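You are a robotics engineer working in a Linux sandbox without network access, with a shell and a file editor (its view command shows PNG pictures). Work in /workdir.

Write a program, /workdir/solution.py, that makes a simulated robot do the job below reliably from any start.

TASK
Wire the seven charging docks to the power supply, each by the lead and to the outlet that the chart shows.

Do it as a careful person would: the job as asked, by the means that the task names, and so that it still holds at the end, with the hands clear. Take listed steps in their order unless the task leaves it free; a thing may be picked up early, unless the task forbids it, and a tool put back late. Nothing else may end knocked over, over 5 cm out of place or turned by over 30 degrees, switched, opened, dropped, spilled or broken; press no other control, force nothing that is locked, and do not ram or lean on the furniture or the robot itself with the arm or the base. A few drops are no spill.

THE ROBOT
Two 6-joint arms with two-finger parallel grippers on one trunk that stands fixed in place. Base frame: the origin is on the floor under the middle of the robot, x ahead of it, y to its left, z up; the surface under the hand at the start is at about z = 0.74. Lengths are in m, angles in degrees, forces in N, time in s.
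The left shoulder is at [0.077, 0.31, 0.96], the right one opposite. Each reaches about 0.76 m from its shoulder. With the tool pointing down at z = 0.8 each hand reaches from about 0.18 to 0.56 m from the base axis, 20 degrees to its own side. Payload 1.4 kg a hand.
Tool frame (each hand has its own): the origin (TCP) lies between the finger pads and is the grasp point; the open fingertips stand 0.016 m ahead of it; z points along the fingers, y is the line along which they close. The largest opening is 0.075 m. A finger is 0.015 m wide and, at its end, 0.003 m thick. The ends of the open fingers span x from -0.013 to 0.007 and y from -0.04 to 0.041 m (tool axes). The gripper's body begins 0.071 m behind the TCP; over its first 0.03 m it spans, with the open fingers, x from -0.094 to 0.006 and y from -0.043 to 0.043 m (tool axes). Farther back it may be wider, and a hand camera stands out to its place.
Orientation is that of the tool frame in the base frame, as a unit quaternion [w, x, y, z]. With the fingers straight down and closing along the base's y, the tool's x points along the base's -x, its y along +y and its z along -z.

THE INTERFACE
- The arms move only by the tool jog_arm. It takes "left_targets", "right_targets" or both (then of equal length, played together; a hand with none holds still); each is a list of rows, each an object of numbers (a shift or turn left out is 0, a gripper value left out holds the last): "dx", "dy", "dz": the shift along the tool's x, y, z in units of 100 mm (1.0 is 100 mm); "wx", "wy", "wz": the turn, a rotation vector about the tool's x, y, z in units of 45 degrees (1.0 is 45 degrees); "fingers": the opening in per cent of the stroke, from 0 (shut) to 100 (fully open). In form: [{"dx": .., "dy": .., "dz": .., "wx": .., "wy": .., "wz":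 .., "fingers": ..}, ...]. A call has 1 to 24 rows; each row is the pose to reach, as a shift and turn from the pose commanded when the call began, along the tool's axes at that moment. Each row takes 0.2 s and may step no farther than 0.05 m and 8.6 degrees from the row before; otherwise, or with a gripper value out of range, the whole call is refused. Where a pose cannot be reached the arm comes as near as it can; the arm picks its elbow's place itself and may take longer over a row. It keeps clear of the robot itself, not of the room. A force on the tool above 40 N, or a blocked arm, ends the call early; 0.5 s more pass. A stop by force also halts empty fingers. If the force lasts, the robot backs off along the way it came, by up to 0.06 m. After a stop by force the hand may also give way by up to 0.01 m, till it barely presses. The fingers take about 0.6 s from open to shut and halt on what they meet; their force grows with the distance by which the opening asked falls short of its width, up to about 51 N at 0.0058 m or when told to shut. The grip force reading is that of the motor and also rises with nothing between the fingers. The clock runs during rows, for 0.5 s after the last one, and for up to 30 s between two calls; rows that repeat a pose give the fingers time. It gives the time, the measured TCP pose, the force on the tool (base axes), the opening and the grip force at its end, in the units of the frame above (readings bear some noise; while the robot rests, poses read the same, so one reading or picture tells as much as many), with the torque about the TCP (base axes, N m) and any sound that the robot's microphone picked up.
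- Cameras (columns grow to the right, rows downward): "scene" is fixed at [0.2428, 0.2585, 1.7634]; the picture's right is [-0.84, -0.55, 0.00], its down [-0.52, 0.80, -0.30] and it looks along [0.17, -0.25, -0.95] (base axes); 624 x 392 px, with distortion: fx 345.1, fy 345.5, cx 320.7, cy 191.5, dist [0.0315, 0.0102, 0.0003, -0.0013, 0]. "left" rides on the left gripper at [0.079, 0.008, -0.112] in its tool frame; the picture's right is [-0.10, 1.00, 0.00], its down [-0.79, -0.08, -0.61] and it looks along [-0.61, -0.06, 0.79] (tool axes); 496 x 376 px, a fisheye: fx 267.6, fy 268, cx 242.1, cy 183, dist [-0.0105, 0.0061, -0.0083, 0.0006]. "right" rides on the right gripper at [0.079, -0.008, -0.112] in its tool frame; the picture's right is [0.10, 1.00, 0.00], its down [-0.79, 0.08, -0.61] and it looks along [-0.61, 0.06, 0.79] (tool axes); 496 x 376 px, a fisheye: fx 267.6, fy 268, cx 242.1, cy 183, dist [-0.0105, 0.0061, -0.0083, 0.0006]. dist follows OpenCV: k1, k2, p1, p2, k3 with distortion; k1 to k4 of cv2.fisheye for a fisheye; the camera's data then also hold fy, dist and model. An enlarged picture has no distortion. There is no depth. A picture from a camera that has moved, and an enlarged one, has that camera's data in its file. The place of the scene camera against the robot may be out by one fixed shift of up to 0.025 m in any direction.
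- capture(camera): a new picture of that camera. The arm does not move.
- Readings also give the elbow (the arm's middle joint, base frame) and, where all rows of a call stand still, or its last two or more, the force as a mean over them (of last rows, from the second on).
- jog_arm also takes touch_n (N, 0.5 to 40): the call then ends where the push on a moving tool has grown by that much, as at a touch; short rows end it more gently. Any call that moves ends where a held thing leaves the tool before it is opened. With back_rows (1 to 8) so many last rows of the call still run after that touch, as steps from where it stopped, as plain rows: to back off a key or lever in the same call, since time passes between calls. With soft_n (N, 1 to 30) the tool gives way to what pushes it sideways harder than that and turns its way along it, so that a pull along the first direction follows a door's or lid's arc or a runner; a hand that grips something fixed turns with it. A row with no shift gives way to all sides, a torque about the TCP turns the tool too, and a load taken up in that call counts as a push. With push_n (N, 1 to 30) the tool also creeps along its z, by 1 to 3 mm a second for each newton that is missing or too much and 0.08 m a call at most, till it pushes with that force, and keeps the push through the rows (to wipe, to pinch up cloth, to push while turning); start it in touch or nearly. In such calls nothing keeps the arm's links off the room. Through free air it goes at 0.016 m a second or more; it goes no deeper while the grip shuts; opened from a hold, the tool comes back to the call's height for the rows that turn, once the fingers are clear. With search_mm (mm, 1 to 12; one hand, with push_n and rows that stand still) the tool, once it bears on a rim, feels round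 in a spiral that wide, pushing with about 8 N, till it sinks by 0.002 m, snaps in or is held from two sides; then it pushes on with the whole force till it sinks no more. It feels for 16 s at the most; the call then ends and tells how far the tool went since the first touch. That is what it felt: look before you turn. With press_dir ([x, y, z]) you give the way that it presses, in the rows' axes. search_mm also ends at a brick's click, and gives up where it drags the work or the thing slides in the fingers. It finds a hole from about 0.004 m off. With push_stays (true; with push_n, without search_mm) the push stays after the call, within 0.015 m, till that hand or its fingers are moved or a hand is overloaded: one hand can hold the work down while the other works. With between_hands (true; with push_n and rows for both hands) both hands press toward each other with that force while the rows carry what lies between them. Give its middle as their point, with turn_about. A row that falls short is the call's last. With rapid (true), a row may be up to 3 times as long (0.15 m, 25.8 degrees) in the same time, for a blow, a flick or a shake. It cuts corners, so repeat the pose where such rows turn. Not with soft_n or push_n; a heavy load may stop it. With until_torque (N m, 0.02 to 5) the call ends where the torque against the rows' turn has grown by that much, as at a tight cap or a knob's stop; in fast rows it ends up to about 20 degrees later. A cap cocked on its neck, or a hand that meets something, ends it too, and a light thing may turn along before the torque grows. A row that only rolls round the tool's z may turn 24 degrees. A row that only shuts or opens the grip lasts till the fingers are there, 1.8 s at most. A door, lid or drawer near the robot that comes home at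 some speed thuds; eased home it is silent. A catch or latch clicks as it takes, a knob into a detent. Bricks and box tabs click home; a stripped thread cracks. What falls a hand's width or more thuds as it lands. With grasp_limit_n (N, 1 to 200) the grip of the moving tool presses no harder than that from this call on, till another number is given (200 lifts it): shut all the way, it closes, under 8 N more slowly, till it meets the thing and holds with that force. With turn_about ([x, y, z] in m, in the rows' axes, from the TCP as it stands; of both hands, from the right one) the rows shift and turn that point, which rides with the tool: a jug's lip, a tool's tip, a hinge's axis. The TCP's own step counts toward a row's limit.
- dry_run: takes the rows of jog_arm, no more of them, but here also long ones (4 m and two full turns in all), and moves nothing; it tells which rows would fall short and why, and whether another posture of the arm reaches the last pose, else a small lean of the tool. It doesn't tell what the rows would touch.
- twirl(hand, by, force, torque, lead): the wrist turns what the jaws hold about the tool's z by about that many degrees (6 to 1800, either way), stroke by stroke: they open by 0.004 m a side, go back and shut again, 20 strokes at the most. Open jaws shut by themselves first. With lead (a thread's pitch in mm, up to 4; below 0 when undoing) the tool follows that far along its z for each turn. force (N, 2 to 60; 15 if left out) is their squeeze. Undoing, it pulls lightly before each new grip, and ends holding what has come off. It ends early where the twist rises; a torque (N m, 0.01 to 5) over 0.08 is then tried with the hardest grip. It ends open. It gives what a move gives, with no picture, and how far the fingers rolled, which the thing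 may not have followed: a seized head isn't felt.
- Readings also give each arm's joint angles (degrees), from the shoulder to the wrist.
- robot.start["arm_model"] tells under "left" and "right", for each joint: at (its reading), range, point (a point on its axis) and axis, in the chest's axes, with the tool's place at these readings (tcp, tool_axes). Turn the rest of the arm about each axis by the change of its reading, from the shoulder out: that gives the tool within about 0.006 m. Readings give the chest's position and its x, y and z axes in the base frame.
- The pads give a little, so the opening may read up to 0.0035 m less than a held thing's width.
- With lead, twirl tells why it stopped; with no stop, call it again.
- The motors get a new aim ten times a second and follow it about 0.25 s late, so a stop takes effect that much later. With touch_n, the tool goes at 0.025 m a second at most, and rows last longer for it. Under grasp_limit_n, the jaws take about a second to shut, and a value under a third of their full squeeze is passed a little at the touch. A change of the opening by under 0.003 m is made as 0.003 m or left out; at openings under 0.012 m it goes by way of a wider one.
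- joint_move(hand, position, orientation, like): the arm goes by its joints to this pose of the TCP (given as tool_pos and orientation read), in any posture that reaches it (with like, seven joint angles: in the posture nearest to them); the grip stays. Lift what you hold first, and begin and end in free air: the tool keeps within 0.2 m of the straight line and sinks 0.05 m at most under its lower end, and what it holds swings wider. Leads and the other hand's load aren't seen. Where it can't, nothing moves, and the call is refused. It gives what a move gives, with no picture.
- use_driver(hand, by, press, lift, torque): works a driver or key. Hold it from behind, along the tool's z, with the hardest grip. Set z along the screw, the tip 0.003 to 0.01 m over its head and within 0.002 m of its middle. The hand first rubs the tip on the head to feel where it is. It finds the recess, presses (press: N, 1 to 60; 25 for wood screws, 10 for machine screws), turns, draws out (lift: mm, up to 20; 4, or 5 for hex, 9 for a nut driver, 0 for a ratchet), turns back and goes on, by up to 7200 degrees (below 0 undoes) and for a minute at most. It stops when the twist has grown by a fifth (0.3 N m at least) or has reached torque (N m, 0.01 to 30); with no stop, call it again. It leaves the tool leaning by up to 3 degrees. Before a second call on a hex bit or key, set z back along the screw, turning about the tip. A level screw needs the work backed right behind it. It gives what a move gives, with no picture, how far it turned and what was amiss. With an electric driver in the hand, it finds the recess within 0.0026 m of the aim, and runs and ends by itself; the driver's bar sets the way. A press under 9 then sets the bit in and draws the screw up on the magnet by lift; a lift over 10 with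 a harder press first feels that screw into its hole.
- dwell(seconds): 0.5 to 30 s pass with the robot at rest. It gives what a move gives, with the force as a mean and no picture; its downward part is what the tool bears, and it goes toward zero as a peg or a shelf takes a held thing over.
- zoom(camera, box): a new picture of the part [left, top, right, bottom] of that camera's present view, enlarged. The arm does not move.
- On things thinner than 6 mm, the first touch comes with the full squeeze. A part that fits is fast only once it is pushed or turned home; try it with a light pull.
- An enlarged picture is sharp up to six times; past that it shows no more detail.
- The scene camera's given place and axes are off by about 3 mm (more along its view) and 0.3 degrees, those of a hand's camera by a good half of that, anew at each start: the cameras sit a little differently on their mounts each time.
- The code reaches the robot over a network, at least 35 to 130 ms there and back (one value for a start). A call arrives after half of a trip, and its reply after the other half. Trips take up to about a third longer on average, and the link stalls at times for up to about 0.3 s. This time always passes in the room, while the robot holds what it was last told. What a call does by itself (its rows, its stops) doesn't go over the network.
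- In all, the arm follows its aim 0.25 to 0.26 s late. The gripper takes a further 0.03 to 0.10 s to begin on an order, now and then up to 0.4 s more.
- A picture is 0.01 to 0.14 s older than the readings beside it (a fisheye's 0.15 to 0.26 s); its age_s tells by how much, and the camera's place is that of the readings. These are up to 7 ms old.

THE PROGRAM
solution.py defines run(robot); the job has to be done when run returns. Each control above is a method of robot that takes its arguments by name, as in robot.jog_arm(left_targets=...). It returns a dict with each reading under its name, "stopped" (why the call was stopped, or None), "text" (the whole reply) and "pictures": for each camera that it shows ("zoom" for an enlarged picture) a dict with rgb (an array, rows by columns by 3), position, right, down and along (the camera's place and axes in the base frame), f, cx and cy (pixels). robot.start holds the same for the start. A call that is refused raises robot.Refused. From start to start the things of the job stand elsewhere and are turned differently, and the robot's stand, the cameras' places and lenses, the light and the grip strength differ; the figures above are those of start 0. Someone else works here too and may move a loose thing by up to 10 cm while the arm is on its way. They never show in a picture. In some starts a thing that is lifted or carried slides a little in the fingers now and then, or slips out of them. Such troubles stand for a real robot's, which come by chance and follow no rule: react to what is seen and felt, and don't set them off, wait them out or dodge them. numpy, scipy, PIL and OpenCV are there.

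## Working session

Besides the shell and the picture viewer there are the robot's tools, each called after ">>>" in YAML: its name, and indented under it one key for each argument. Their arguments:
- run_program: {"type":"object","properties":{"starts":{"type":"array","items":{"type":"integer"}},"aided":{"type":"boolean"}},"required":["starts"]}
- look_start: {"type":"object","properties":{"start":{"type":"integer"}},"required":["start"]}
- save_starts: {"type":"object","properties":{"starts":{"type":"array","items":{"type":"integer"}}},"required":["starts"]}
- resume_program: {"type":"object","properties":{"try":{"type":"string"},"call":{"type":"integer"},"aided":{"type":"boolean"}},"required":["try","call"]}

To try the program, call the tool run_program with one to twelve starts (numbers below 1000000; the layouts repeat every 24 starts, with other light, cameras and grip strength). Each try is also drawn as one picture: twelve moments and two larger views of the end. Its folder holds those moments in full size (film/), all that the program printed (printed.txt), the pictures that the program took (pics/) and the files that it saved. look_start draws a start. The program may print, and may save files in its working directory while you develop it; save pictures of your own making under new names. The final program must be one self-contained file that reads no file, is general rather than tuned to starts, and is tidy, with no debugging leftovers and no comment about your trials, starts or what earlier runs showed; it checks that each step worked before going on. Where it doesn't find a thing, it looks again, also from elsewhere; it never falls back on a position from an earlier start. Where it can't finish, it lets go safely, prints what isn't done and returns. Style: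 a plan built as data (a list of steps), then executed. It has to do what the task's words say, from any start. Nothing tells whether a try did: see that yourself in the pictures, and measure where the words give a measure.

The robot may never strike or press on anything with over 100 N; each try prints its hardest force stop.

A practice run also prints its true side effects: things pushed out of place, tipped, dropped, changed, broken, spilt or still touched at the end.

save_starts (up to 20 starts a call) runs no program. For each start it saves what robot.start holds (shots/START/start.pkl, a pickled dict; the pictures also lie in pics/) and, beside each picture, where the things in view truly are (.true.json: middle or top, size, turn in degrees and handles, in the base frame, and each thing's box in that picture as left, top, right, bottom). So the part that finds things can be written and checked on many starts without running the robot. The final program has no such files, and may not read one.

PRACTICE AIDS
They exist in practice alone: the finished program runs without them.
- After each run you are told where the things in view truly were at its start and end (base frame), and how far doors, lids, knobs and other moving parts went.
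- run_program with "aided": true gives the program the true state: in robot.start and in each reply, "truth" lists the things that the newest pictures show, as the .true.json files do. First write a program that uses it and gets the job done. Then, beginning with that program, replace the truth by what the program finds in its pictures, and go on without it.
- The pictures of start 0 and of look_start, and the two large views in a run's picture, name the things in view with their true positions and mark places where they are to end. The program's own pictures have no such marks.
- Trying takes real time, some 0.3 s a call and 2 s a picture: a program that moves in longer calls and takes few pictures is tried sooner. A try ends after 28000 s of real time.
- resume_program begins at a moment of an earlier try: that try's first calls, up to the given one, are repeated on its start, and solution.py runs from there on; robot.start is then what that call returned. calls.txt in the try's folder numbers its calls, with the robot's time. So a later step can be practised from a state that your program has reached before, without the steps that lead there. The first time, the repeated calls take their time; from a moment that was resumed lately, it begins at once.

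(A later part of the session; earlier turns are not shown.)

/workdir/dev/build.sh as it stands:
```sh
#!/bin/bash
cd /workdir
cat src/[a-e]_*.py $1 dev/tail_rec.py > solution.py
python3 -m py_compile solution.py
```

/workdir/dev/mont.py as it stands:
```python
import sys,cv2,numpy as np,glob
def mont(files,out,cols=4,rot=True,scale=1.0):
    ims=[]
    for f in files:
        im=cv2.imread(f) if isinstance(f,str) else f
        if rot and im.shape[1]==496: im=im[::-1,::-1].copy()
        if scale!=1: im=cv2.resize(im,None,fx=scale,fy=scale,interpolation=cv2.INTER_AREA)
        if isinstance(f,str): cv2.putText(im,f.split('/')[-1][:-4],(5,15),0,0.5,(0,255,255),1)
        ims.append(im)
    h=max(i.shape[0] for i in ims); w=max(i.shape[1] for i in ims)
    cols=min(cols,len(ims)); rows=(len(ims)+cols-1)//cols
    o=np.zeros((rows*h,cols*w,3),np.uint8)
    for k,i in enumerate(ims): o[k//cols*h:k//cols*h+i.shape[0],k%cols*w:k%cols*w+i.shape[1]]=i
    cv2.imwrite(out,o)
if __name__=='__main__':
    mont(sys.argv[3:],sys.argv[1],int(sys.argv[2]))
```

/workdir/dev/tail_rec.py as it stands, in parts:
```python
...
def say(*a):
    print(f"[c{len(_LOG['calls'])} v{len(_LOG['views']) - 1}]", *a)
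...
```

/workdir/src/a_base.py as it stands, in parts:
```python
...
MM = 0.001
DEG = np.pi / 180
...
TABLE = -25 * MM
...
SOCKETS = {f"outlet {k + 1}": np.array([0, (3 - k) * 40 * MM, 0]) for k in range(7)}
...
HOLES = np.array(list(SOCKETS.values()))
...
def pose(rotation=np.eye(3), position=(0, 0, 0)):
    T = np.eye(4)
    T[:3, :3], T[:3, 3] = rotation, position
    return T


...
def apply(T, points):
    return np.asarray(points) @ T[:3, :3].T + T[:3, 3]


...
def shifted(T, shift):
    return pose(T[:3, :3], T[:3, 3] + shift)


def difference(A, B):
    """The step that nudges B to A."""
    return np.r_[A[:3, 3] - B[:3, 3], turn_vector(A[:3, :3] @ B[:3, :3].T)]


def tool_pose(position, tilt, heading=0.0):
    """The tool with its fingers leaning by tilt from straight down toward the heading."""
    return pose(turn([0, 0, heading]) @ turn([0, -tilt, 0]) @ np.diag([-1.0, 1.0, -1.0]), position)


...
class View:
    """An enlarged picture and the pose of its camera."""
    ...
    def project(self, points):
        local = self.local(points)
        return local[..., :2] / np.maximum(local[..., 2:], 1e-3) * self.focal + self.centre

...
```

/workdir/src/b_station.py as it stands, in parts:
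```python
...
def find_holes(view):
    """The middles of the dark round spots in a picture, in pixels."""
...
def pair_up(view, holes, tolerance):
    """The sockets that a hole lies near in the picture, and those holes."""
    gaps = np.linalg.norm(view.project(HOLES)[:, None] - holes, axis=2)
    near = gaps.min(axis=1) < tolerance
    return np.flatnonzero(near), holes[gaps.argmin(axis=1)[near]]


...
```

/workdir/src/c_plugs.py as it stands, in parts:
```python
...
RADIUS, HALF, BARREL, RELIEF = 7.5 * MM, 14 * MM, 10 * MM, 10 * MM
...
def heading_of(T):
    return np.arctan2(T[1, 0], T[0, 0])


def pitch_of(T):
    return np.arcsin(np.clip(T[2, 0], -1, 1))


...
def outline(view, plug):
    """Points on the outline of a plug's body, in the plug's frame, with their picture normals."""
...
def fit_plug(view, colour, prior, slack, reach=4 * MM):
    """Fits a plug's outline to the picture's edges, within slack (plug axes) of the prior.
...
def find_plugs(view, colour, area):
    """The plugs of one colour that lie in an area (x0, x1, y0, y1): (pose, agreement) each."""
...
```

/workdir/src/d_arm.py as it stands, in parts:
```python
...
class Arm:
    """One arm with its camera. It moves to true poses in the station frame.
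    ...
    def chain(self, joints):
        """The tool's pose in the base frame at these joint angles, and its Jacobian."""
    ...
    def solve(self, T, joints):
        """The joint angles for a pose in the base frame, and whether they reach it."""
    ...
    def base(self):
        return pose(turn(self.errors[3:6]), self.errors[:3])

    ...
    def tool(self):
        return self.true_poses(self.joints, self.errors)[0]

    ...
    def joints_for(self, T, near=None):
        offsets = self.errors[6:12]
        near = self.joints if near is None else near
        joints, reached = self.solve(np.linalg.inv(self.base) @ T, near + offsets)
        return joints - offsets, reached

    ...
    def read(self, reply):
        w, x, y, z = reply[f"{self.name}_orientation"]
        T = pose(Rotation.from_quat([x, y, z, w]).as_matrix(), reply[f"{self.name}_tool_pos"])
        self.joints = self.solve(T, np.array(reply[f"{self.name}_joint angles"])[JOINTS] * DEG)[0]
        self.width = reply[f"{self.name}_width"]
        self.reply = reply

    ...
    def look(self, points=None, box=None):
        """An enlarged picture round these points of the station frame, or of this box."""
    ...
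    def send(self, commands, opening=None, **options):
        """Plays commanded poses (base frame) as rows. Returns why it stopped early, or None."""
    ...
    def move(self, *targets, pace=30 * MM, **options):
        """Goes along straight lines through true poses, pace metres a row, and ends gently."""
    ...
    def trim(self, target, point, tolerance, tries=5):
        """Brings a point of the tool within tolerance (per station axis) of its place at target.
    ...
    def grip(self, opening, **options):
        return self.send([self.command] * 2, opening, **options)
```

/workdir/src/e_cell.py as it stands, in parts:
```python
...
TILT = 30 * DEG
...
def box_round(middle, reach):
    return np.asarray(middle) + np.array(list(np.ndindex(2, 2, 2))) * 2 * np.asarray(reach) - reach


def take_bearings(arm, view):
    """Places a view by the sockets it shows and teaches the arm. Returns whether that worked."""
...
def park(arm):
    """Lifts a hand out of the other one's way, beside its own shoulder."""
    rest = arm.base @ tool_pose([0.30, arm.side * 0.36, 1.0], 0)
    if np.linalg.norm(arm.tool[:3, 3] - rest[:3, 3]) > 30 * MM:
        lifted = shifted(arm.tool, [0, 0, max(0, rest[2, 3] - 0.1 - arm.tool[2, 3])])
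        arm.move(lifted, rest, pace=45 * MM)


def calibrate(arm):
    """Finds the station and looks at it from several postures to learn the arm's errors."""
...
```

View /workdir/v/a.png

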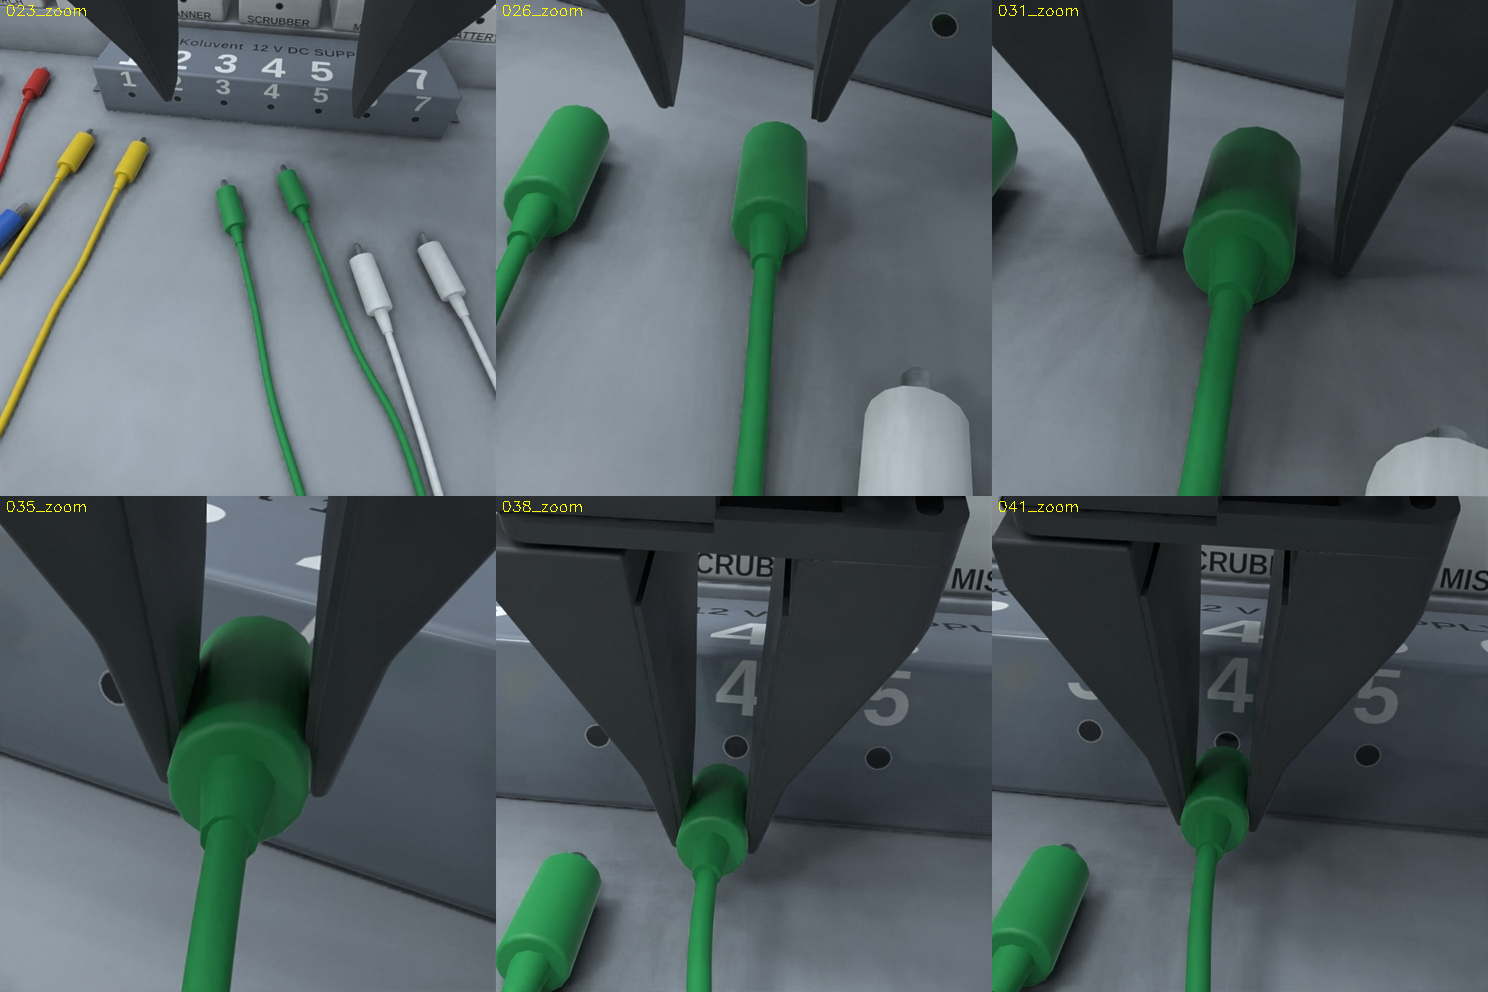

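```bash
cd /workdir && cat > dev/exp2.py <<'EOF'


SC=np.r_[[1000]*3,[57.3]*3]
KP=np.array([80,80,80,10,10,10.])
def held_prior():
    return np.linalg.inv(tool_pose([0,0,0],TILT))@pose(position=[0.007,0,-0.0105])
def point_jacobian(arm,q,point):
    T,J=arm.chain(q+arm.errors[6:12]); B=arm.base[:3,:3]
    lin=J[:3]+np.cross(J[3:].T,T[:3,:3]@point).T
    return np.vstack([B@lin,B@J[3:]])
def run(robot):
    R, L = Arm(robot,'right'), Arm(robot,'left')
    park(L); calibrate(R); arm=R
    arm.move(tool_pose([-0.11,0,0.13],15*DEG))
    v=arm.look(box_round([-0.08,0,TABLE],[0.08,0.13,0]))
    P=find_plugs(v,'green',(-0.25,0,-0.3,0.3)); say([(p[:3,3]*1000,heading_of(p)/DEG,a) for p,a in P])
    for (plug,_),sock in zip(P,['outlet 4','scrubber dock']):
        def grasp(plug): return tool_pose(np.r_[(plug[:3,3]-0.007*plug[:3,0])[:2],TABLE+0.0172],TILT,heading_of(plug))
        G=grasp(plug)
        arm.move(shifted(G,[0,0,0.08]),shifted(G,[0,0,0.03]),opening=0.026)
        v=arm.look(box_round(plug[:3,3],[0.03,0.035,0.02]))
        plug,a=fit_plug(v,'green',plug,np.r_[10 * MM, 10 * MM, 2.5 * MM, 1e-6, 6 * DEG, 20 * DEG],8*MM); say('close',plug[:3,3]*1000,heading_of(plug)/DEG,pitch_of(plug)/DEG,a)
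        G=grasp(plug)
        say('trim',arm.trim(shifted(G,[0,0,0.03]),np.zeros(3),np.array([1.5,1,5])*MM), difference(arm.tool,G)*SC)
        arm.move(shifted(G,[0,0,-0.002]),pace=0.008,free=False); say('down',difference(arm.tool,G)*SC,arm.reply['right_wrist_force'])
        arm.grip(0); say('grip',arm.width,arm.reply['right_finger_force'],arm.reply['stopped'])
        arm.move(shifted(arm.tool,[0,0,0.06]),pace=0.015)
        v=arm.look(box_round((arm.tool@held_prior())[:3,3],[0.02,0.02,0.015]))
        p,a=fit_plug(v,'green',arm.tool@held_prior(),np.r_[5*MM,2*MM,4*MM,1e-6,8*DEG,3*DEG])
        H=np.linalg.inv(arm.tool)@p; say('held',difference(tool_pose([0,0,0],TILT)@H,np.eye(4))*SC,a,arm.width)
        S=SOCKETS[sock]
        def at(gap): return pose(position=S-[HALF+BARREL+gap,0,0])@np.linalg.inv(H)
        tip=apply(H,[HALF+BARREL,0,0])
        def err(): return (apply(arm.tool,tip)-S)*1000, difference(arm.tool@H,np.eye(4))[3:]/DEG
        arm.move(shifted(at(0.04),[0,0,0.04]),at(0.035),at(0.012),pace=0.02); say('pre',err())
        v=arm.look(box_round(S,[0.01,0.06,0.04])); c0=v.camera; ok=take_bearings(arm,v); say('bear',ok,difference(v.camera,c0)*SC)
        p,a=fit_plug(v,'green',arm.tool@H,np.r_[3*MM,2*MM,2*MM,1e-6,4*DEG,3*DEG]); say('seen',(apply(p,[HALF+BARREL,0,0])-S)*1000,a, err())
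        arm.move(at(0.004),pace=0.004); say('near',err())
        say('trim',arm.trim(at(0.004),tip,np.array([2,.6,.6])*MM),err())
        def report(tag):
            e=arm.solve(arm.command,arm.joints)[0]-arm.joints
            J=point_jacobian(arm,arm.joints,tip)
            extra=[l for l in arm.reply['text'].split('\n') if not l.startswith(('left','right','chest','time'))]
            say(tag,*err(),'e',e/DEG,'W',np.linalg.solve(J.T,KP*e),'read',arm.reply['right_wrist_force'],extra)
        def shot():
            v=arm.look(box_round(S-[0.01,0,0],[0.02,0.05,0.03])); c0=v.camera
            holes=find_holes(v); which,px=pair_up(v,holes,8)
            say('   holes',which,(px-v.project(HOLES[which])).ravel())
            p,a=fit_plug(v,'green',arm.tool@H,np.r_[3*MM,2*MM,2*MM,1e-6,4*DEG,3*DEG]); say('   seen',(apply(p,[HALF+BARREL,0,0])-S)*1000,a)
        shot()
        for g in (2,0,-2,-4,-6):
            arm.move(at(g*MM),pace=0.004,free=False); report(f'gap {g}')
        shot()
        for F in (3,6,9,12,15,18,21,24):
            depth=np.clip(err()[0][0]*MM+1*MM,0,10*MM)
            q,_=arm.joints_for(at(-depth)); J=point_jacobian(arm,q,tip)
            way=np.sign(np.linalg.solve(J,[1,0,0,0,0,0]))
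            aim=q+J.T@[F,0,0,0,0,0]/KP+way*0.5*arm.friction[0]
            arm.send([arm.chain(aim)[0]]*2); report(f'F {F}')
            if F%6==0: shot()
        arm.send([arm.chain(arm.joints)[0]]*2); report('relaxed'); shot()
        arm.grip(0.022); report('open')
        arm.move(shifted(arm.tool,[-0.01,0,0.03]),pace=0.008)
        v=arm.look(box_round(S,[0.01,0.06,0.04])); take_bearings(arm,v)
        p,a=fit_plug(v,'green',pose(position=S-[HALF,0,0]),np.r_[5*MM,1*MM,1*MM,1e-6,4*DEG,3*DEG]); say('after',(apply(p,[HALF+BARREL,0,0])-S)*1000,a)
        arm.move(shifted(arm.tool,[-0.02,0,0.05]))
EOF
dev/build.sh dev/exp2.py
```

```text
(no output)
```

>>> run_program:
  starts: [16]

```text
start 16: the program crashed; ended at 87 s after 75 calls; force stops 0; side effects: cp green lead is still touched; picture: runs/009_start16/film.png
truly, at the start (base frame, m): red lead middle [0.399, 0.104, 0.744]; red plug middle [0.505, 0.149, 0.747], turned 102.0 degrees; red plug middle [0.515, 0.104, 0.747], turned 102.0 degrees; blue lead middle [0.274, 0.101, 0.743]; blue plug middle [0.39, 0.087, 0.747], turned 72.0 degrees; blue plug middle [0.376, 0.045, 0.747], turned 74.0 degrees; yellow lead middle [0.327, 0.012, 0.743]; yellow plug middle [0.443, 0.027, 0.747], turned 88.0 degrees; yellow plug middle [0.44, -0.018, 0.747], turned 86.0 degrees; green lead middle [0.313, -0.165, 0.743]; green plug middle [0.41, -0.1, 0.747], turned 113.0 degrees; green plug middle [0.428, -0.142, 0.747], turned 113.0 degrees; white lead middle [0.267, -0.24, 0.743]; white plug middle [0.373, -0.189, 0.747], turned 105.0 degrees; white plug middle [0.384, -0.233, 0.747], turned 105.0 degrees; orange lead middle [0.265, -0.334, 0.743]
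truly, at the end (base frame, m): red lead middle [0.399, 0.104, 0.744]; red plug middle [0.505, 0.149, 0.747], turned 102.0 degrees; red plug middle [0.515, 0.104, 0.747], turned 102.0 degrees; blue lead middle [0.274, 0.101, 0.743]; blue plug middle [0.39, 0.087, 0.747], turned 72.0 degrees; blue plug middle [0.376, 0.045, 0.747], turned 74.0 degrees; yellow lead middle [0.327, 0.012, 0.743]; yellow plug middle [0.443, 0.027, 0.747], turned 88.0 degrees; yellow plug middle [0.44, -0.018, 0.747], turned 86.0 degrees; green lead middle [0.438, -0.09, 0.8]; green plug middle [0.557, -0.122, 0.812], turned 86.0 degrees; green plug middle [0.481, -0.12, 0.764], turned 90.0 degrees; white lead middle [0.267, -0.24, 0.743]; white plug middle [0.373, -0.188, 0.747], turned 105.0 degrees; white plug middle [0.384, -0.233, 0.747], turned 105.0 degrees; orange lead middle [0.265, -0.334, 0.743]
.23] e [0. 0. 0. 0. 0. 0.] W [-0.  0. -0. -0.  0. -0.] read [-2.2, 1.1, 0.5] ['stops so far: 3', 'stopped in row 6 (right hand): the arm was blocked; the commanded pose is now the measured one']
[c49 v17]    holes [] []
[c49 v17]    seen [13.8  -0.32  2.41] 0.6481481481481481
[c50 v17] relaxed [12.41  0.12  0.51] [ 0.55 -1.32 -0.13] e [-0.05 -0.21  0.15 -0.26  0.08 -0.07] W [-1.78 -1.16  0.4   0.25 -0.45  0.12] read [-1.2, 1.0, 1.0] ['stops so far: 3']
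[c51 v18]    holes [2 4] [-0.44  5.99 -1.73  5.56]
[c51 v18]    seen [12.4  -0.07  1.86] 0.6111111111111112
[c52 v18] open [12.51  0.22  0.51] [ 0.55 -1.32 -0.13] e [-0.06 -0.23  0.19 -0.28  0.08 -0.07] W [-2.15 -1.38  0.42  0.3  -0.54  0.14] read [-1.0, 0.7, 0.2] ['stops so far: 3']
[c54 v19] after [11.63 -0.02 -0.03] 1.0
[c57 v20] close [-94.1   33.02 -17.09] 9.310147654702684 3.7725550921264253 0.2962962962962963
[c62 v20] trim False [-0.15  0.2  31.94  0.84 -0.06 -0.35]
[c63 v20] down [ 3.15  1.66 -1.71  0.07 -0.63  0.03] [0.4, -1.0, 3.8]
[c64 v20] grip 0.0017 59.4 None
[c66 v21] held [ 6.29  2.66 -9.76  0.   -3.48 -1.59] 0.07407407407407407 0.0015
[c67 v21] pre (array([-22.03,   0.65,  -0.05]), array([-0.1 ,  2.09,  0.43]))
[c68 v22] bear False [0. 0. 0. 0. 0. 0.]
[c68 v22] seen [-24.23   3.61   0.23] 0.12962962962962962 (array([-22.22,   0.28,   0.7 ]), array([-0.09,  2.07,  0.38]))
[c69 v22] near (array([-12.79,  -1.41,  -4.34]), array([-0.27,  1.6 ,  0.16]))
[c74 v22] trim False (array([-10.38,  -3.23,  -3.11]), array([-1.33,  0.78, -0.7 ]))
real time 122 in calls 112
Traceback (most recent call last):
  File "solution.py", line 799, in run
    _run(_Rec(robot))
    ~~~~^^^^^^^^^^^^^
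  File "solution.py", line 749, in run
    shot()
    ~~~~^^
  File "solution.py", line 746, in shot
    holes=find_holes(v); which,px=pair_up(v,holes,8)
                                  ~~~~~~~^^^^^^^^^^^
  File "solution.py", line 200, in pair_up
    near = gaps.min(axis=1) < tolerance
           ~~~~~~~~^^^^^^^^
ValueError: zero-size array to reduction operation minimum which has no identity
```

```bash
cd /workdir && head -42 runs/009_start16/printed.txt | cut -c1-330; ls runs/009_start16/pics/*zoom.png | tr '\n' ' '; sed -n 28,56p runs/009_start16/calls.txt
```

```text
[c19 v8] [(array([-71.39, -22.04, -17.77]), np.float64(23.015081228069132), np.float64(1.0)), (array([-89.2 ,  20.97, -17.82]), np.float64(22.869178969497984), np.float64(1.0))]
[c21 v9] close [-65.89 -20.53 -17.36] 22.678999209429296 2.224032184765202 1.0
[c22 v9] trim True [ 1.22  0.74 30.6   0.64 -1.75  0.3 ]
[c23 v9] down [ 2.11  1.52  0.49  0.05 -0.65  0.29] [-4.9, -2.1, 4.2]
[c24 v9] grip 0.0134 60.2 None
[c26 v10] held [ 3.55 -1.12 -9.1  -0.   -1.46  0.12] 0.6666666666666666 0.0134
[c27 v10] pre (array([-13.67,   1.12,  -0.26]), array([0.13, 0.34, 0.54]))
[c28 v11] bear True [ 0.77  0.68 -1.22 -0.02  0.23  0.28]
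[c28 v11] seen [-13.51   2.23  -1.33] 0.6851851851851852 (array([-13.97,   1.28,  -0.49]), array([0.15, 0.32, 0.59]))
[c29 v11] near (array([-4.3 , -2.83,  0.74]), array([-0.21,  0.25,  0.01]))
[c30 v11] trim True (array([-4.96, -0.09,  0.36]), array([0.43, 0.48, 0.3 ]))
[c31 v12]    holes [4] [6.83 0.76]
[c31 v12]    seen [-4.92  0.55  1.45] 0.7222222222222222
[c32 v12] gap 2 [-1.77  2.14  0.74] [ 0.29 -0.21  0.38] e [ 0.14  1.22 -1.16 -0.89  1.16  0.6 ] W [11.25  7.07 -3.37 -1.59  2.26 -0.79] read [-5.0, -3.0, 1.8] []
[c33 v12] gap 0 [1.91 0.18 1.  ] [ 0.08 -0.47 -0.15] e [-0.39  1.13 -1.04  1.07  0.71  0.37] W [11.78  5.24 -2.1  -1.35  2.8  -0.69] read [-6.4, -2.5, 1.6] []
[c34 v12] gap -2 [2.05 0.67 0.96] [ 0.15  0.   -0.01] e [-0.43  1.22 -0.97  0.53 -0.61 -0.73] W [11.86  4.28 -2.69 -1.03  2.71 -0.3 ] read [-7.1, -2.6, 0.4] []
[c35 v12] gap -4 [ 2.63 -0.32  0.27] [-0.24  0.36  0.12] e [-0.46  1.17 -0.89  0.04  0.88 -0.55] W [10.91  3.98 -2.86 -1.12  2.3  -0.4 ] read [-7.2, -2.4, 2.2] []
[c36 v12] gap -6 [2.82 0.21 0.22] [-0.13  0.47  0.15] e [-0.57  1.38 -1.24 -1.82 -0.64 -0.05] W [13.65  4.73 -4.19 -0.94  2.65 -0.38] read [-8.9, -2.0, 4.2] []
[c37 v13]    holes [2 4] [ 0.98  4.51 -0.11  4.2 ]
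[c37 v13]    seen [3.14 0.39 1.06] 0.7037037037037037
[c38 v13] F 3 [4.15 0.04 0.74] [-0.21  0.25  0.01] e [-0.53  0.04 -0.57 -4.17  0.7  -0.2 ] W [ 3.34 -0.62 -1.78  0.21 -0.15  0.13] read [-3.3, -0.1, 0.5] []
[c39 v13] F 6 [ 5.39 -0.01  1.19] [-0.04 -0.   -0.18] e [-0.94 -0.09 -1.76 -7.47  1.85 -0.42] W [10.21  1.32 -1.85 -0.27  0.86 -0.04] read [-6.8, -0.9, -1.0] []
[c40 v14]    holes [] []
[c40 v14]    seen [ 5.38 -0.28  2.53] 0.7222222222222222
[c41 v14] F 9 [ 7.75 -0.36  1.81] [ 0.13 -0.36 -0.37] e [ -1.23  -0.4   -2.65 -10.78   3.    -0.52] W [14.28  2.26 -1.68 -0.49  1.21 -0.12] read [-11.3, -0.5, -0.8] []
[c42 v14] F 12 [10.23 -0.32  2.  ] [ 0.24 -0.84 -0.33] e [ -1.69  -0.48  -4.14 -13.62   4.07  -0.51] W [23.6   5.43 -1.4  -1.25  2.93 -0.47] read [-15.1, -1.2, -0.9] []
[c43 v15]    holes [] []
[c43 v15]    seen [10.72 -0.67  2.96] 0.7222222222222222
[c44 v15] F 15 [12.17 -0.56  2.24] [ 0.27 -1.06 -0.44] e [ -2.06  -0.82  -5.01 -17.1    5.15  -0.57] W [27.52  5.96 -1.25 -1.38  3.2  -0.53] read [-19.5, -1.2, 0.4] []
[c45 v15] F 18 [ 9.08 -0.08  0.91] [ 0.15 -0.48 -0.01] e [0. 0. 0. 0. 0. 0.] W [-0.  0. -0. -0.  0. -0.] read [-1.3, -0.6, 1.3] ['stops so far: 1', 'stopped in row 2 (right hand): the arm was blocked; the commanded pose is now the measured one']
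[c46 v16]    holes [2 4] [-1.14  6.1  -2.03  5.61]
[c46 v16]    seen [ 8.76 -0.21  1.72] 0.6851851851851852
[c47 v16] F 21 [13.32  0.1   1.27] [ 0.44 -1.43 -0.16] e [0. 0. 0. 0. 0. 0.] W [-0.  0. -0. -0.  0. -0.] read [-0.7, -0.6, 0.4] ['heard: snap', 'stops so far: 2', 'stopped in row 6 (right hand): the arm was blocked; the commanded pose is now the measured one']
[c48 v16] F 24 [14.78 -0.21  2.34] [ 0.58 -1.9  -0.23] e [0. 0. 0. 0. 0. 0.] W [-0.  0. -0. -0.  0. -0.] read [-2.2, 1.1, 0.5] ['stops so far: 3', 'stopped in row 6 (right hand): the arm was blocked; the commanded pose is now the measured one']
[c49 v17]    holes [] []
[c49 v17]    seen [13.8  -0.32  2.41] 0.6481481481481481
[c50 v17] relaxed [12.41  0.12  0.51] [ 0.55 -1.32 -0.13] e [-0.05 -0.21  0.15 -0.26  0.08 -0.07] W [-1.78 -1.16  0.4   0.25 -0.45  0.12] read [-1.2, 1.0, 1.0] ['stops so far: 3']
[c51 v18]    holes [2 4] [-0.44  5.99 -1.73  5.56]
[c51 v18]    seen [12.4  -0.07  1.86] 0.6111111111111112
[c52 v18] open [12.51  0.22  0.51] [ 0.55 -1.32 -0.13] e [-0.06 -0.23  0.19 -0.28  0.08 -0.07] W [-2.15 -1.38  0.42  0.3  -0.54  0.14] read [-1.0, 0.7, 0.2] ['stops so far: 3']
[c54 v19] after [11.63 -0.02 -0.03] 1.0
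[c57 v20] close [-94.1   33.02 -17.09] 9.310147654702684 3.7725550921264253 0.2962962962962963
runs/009_start16/pics/004_zoom.png runs/009_start16/pics/006_zoom.png runs/009_start16/pics/009_zoom.png runs/009_start16/pics/011_zoom.png runs/009_start16/pics/014_zoom.png runs/009_start16/pics/016_zoom.png runs/009_start16/pics/019_zoom.png runs/009_start16/pics/021_zoom.png runs/009_start16/pics/023_zoom.png runs/009_start16/pics/026_zoom.png runs/009_start16/pics/032_zoom.png runs/009_start16/pics/034_zoom.png runs/009_start16/pics/038_zoom.png runs/009_start16/pics/045_zoom.png runs/009_start16/pics/048_zoom.png runs/009_start16/pics/051_zoom.png runs/009_start16/pics/055_zoom.png runs/009_start16/pics/059_zoom.png runs/009_start16/pics/061_zoom.png runs/009_start16/pics/065_zoom.png runs/009_start16/pics/069_zoom.png runs/009_start16/pics/079_zoom.png runs/009_start16/pics/082_zoom.png runs/009_start16/pics/090_zoom.png 28 38.0 s zoom
29 40.0 s jog_arm
30 40.9 s jog_arm
31 41.0 s zoom
32 42.1 s jog_arm
33 42.9 s jog_arm
34 43.7 s jog_arm
35 44.5 s jog_arm
36 45.3 s jog_arm
37 45.5 s zoom
38 46.8 s jog_arm
39 47.8 s jog_arm
40 47.9 s zoom
41 49.2 s jog_arm
42 50.3 s jog_arm
43 50.4 s zoom
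44 51.7 s jog_arm
45 53.2 s jog_arm
46 53.3 s zoom
47 55.9 s jog_arm
48 58.2 s jog_arm
49 58.3 s zoom
50 59.6 s jog_arm
51 59.7 s zoom
52 61.2 s jog_arm
53 63.0 s jog_arm
54 63.1 s zoom
55 65.0 s jog_arm
56 67.2 s jog_arm
```

```bash
cd /workdir && python3 dev/mont.py v/a.png 4 runs/009_start16/pics/0{38,45,48,51,55,59,61,65,69,79,82,90}_zoom.png
```

```text
(no output)
```

View /workdir/v/a.png

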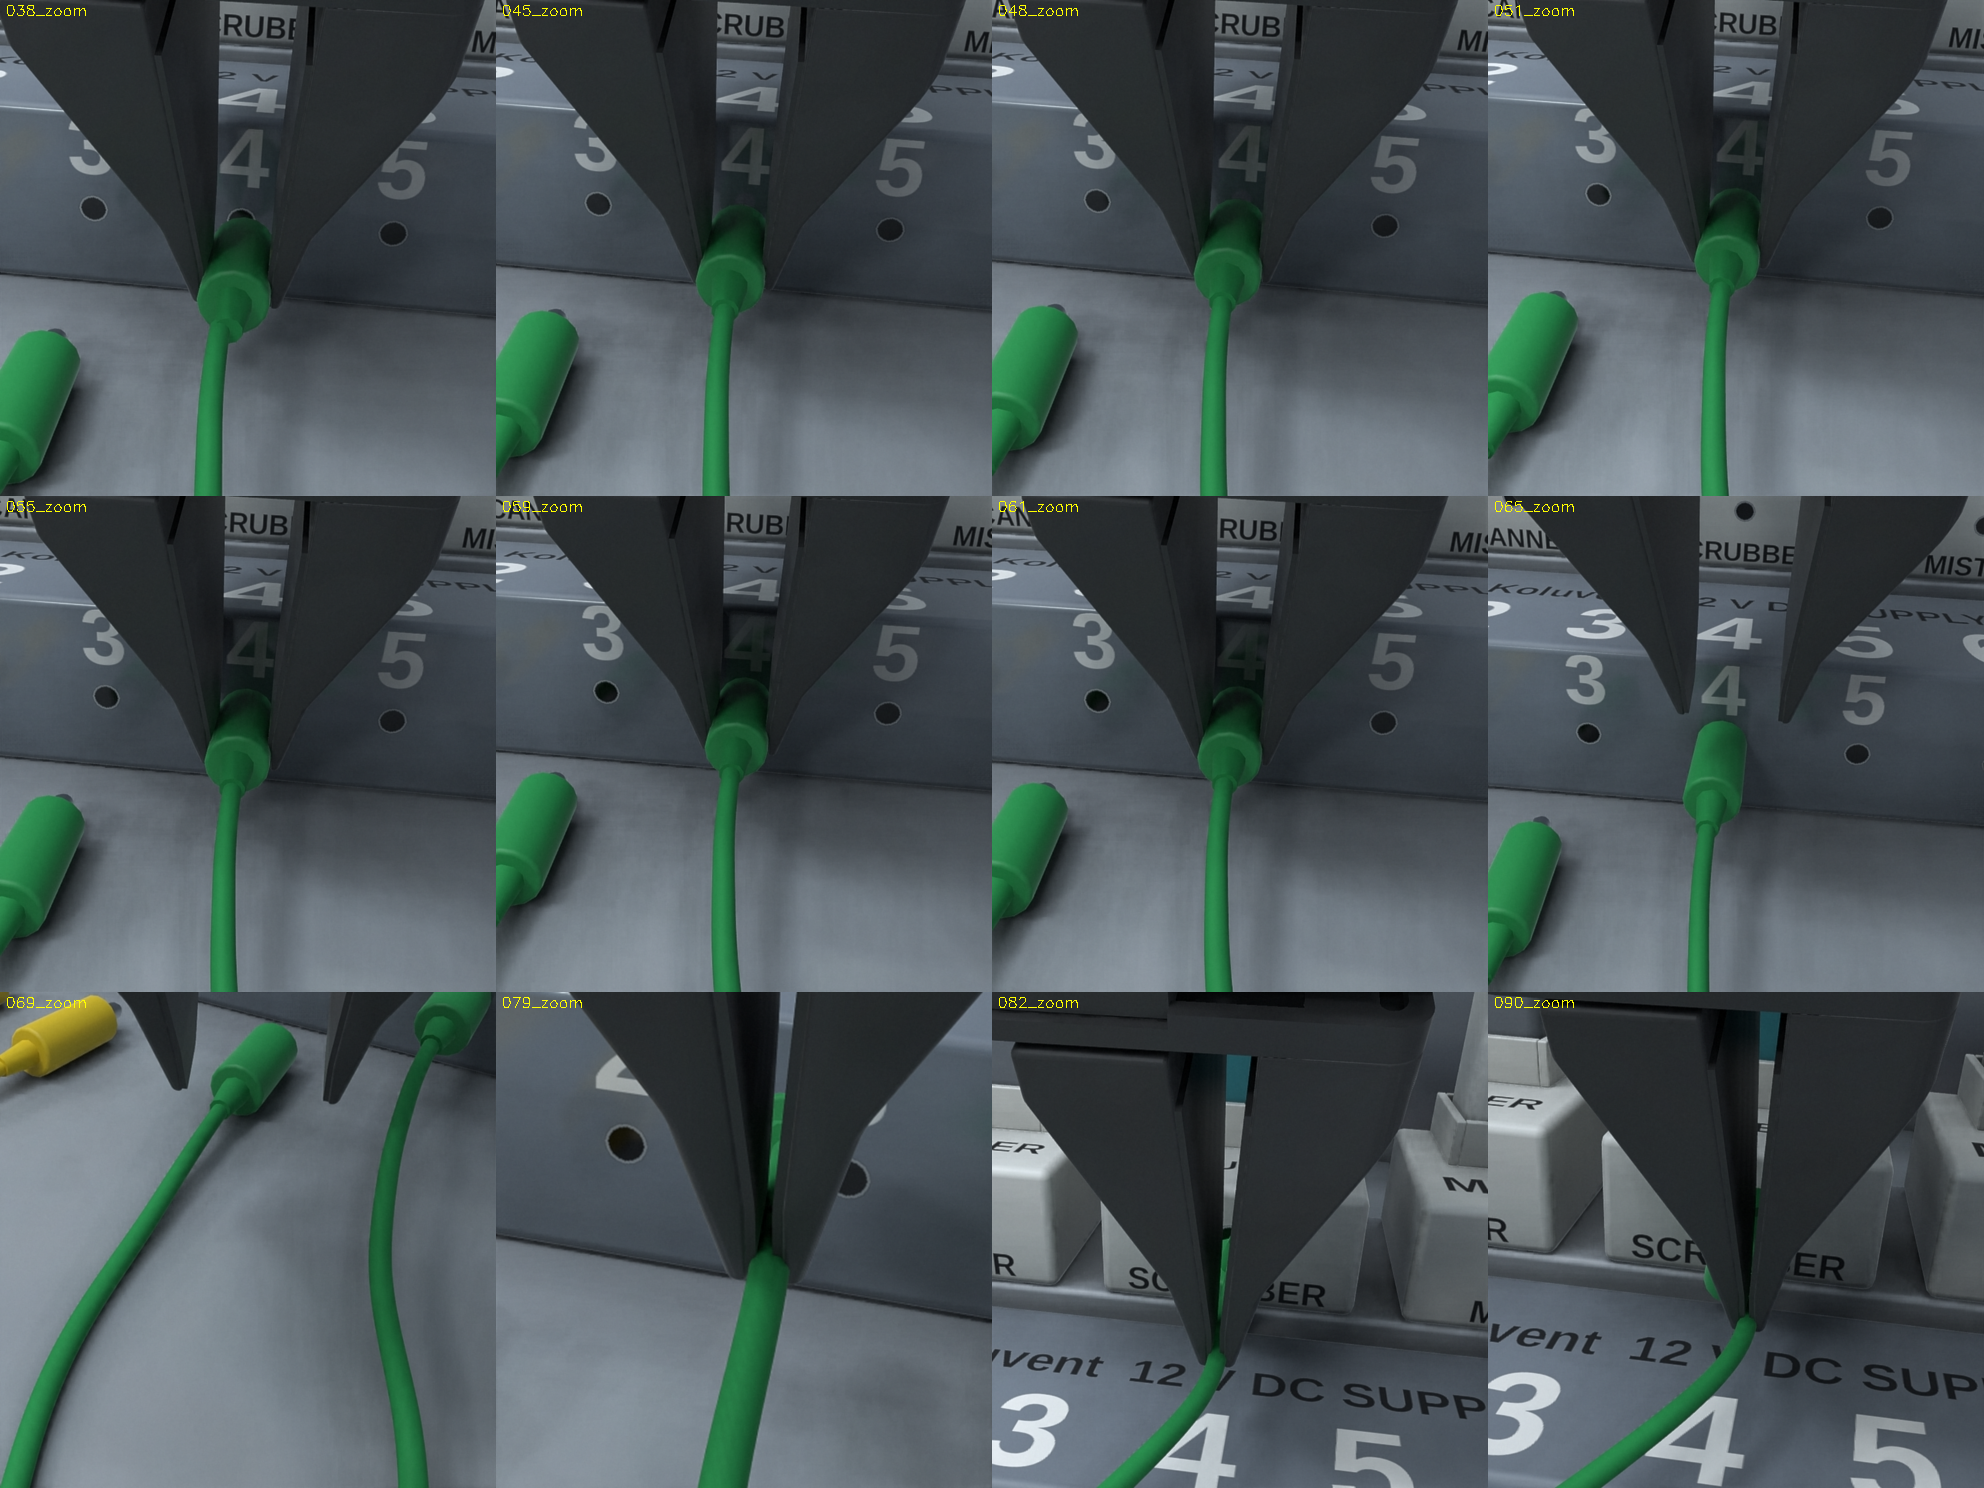

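```bash
cd /workdir && cat > dev/off.py <<'EOF'
"""offline helpers: load the src modules and recorded views"""
import glob,pickle,sys,os
import numpy as np,cv2
np.set_printoptions(suppress=True,precision=2,linewidth=190)
for f in sorted(glob.glob('/workdir/src/[a-z]_*.py')): exec(compile(open(f).read(),f,'exec'))
sys.path.insert(0,'/workdir/dev')
from mont import mont
SC=np.r_[[1000]*3,[57.3]*3]
class Run:
    def __init__(s,name):
        s.dir=glob.glob(f'/workdir/runs/{name}*')[0]
        s.log=pickle.load(open(s.dir+'/log.pkl','rb'))
        s.files=sorted(glob.glob(s.dir+'/pics/*zoom.png'),key=lambda f:int(os.path.basename(f).split('_')[0]))
        s.views=s.log['views']; s.calls=s.log['calls']
    def view(s,k,placed=False):
        d=s.views[k]
        v=View(dict(rgb=cv2.imread(s.files[k])[:,:,::-1],f=d['focal'],cx=d['centre'][0],cy=d['centre'][1]),d['camera' if placed else 'camera0'].copy())
        v.tool=d['tool']; return v
def draw(v,plugs=(),pts=(),up=1):
    im=np.ascontiguousarray(v.rgb[:,:,::-1]).astype(np.uint8)
    for p in plugs:
        o,_=outline(v,p)
        for x,y in v.project(apply(p,o)): cv2.circle(im,(int(x*16),int(y*16)),12,(255,0,255),-1,cv2.LINE_AA,4)
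        x,y=v.project(apply(p,[HALF+BARREL,0,0])); cv2.circle(im,(int(x*16),int(y*16)),30,(0,255,255),1,cv2.LINE_AA,4)
    for x,y in pts: cv2.circle(im,(int(x*16),int(y*16)),20,(0,0,255),-1,cv2.LINE_AA,4)
    return im
EOF
cat > dev/t9.py <<'EOF'
exec(open('/workdir/dev/off.py').read())
def held_prior(): return np.linalg.inv(tool_pose([0,0,0],TILT))@pose(position=[0.005,0,-0.0102])
ims=[]
for name,ks in (('008',(11,12)),('009',(10,11,12,19))):
    r=Run(name)
    for k in ks:
        v=r.view(k)
        prior=v.tool@held_prior() if k!=19 else pose(position=[-HALF,0,0])
        p,a=fit_plug(v,'green',prior,np.r_[5*MM,2*MM,4*MM,1e-6,8*DEG,3*DEG])
        print(name,k,v.focal,difference(tool_pose([0,0,0],TILT)@np.linalg.inv(v.tool)@p,np.eye(4))*SC,a)
        im=draw(v,[p]); c=v.project(p[:3,3]); h=v.focal*0.13
        M=np.array([[248/h,0,248-c[0]*248/h],[0,248/h,248-c[1]*248/h]])
        ims.append(cv2.convertScaleAbs(cv2.warpAffine(im,M,(496,496),flags=cv2.INTER_CUBIC),alpha=1.5))
mont(ims,'v/a.png',3)
EOF
python3 dev/t9.py; python3 -c "
import pickle;L=pickle.load(open('runs/009_start16/log.pkl','rb'));r=L['calls'][46][2];print({k:v for k,v in r.items() if k!='text'})"
```

```text
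008 11 1286.2 [  4.84   0.5  -10.7   -0.    -1.66   0.23] 0.6666666666666666
008 12 641.5 [  5.85   0.5  -11.32  -0.    -2.06   0.1 ] 0.7037037037037037
009 10 1297.8 [ 3.25 -1.14 -8.93 -0.   -1.25  0.14] 0.6666666666666666
009 11 645.2 [ 4.47 -1.09 -9.64  0.   -1.83  0.02] 0.7037037037037037
009 12 655.3 [ 4.74 -1.06 -9.18  0.   -2.06 -0.04] 0.7222222222222222
009 19 585.9 [  7.95   2.76 -36.78  -0.36  -1.27   0.55] 1.0
{'stopped': 'stopped in row 6 (right hand): the arm was blocked; the commanded pose is now the measured one', 'time_s': 55.9, 'left_tool_pos': [0.3004, 0.3613, 1.0], 'left_orientation': [0.0, -0.001, 1.0, -0.002], 'left_wrist_force': [-1.1, 0.3, -0.2], 'left_wrist_torque': [-0.03, -0.01, 0.01], 'left_width': 0.075, 'left_finger_force': 0.1, 'left_joint angles': [-12.2, 4.2, 0.0, 95.7, 80.1, 89.8, -12.2], 'left_elbow': [0.0991, 0.3082, 1.2231], 'right_tool_pos': [0.4786, -0.1218, 0.7726], 'right_orientation': [0.25, 0.0, 0.968, -0.01], 'right_wrist_force': [-0.7, -0.6, 0.4], 'right_wrist_torque': [-0.02, -0.03, 0.06], 'right_width': 0.0134, 'right_finger_force': 59.9, 'right_joint angles': [25.8, 39.7, 0.0, 102.7, 11.7, 103.2, 22.8], 'right_elbow': [0.2298, -0.2178, 1.163], "right joints allow a turn about the tool's z of": [90.0, -140.0], 'chest position': [0.0001, 0.0, 0.9601], 'chest axes': [[1.0, 0.0, 0.0001], [0.0, 1.0, 0.0], [-0.0001, 0.0, 1.0]], 'heard': 'snap', 'stops so far': 2, 'stopped in row 6 (right hand)': 'the arm was blocked; the commanded pose is now the measured one'}
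```

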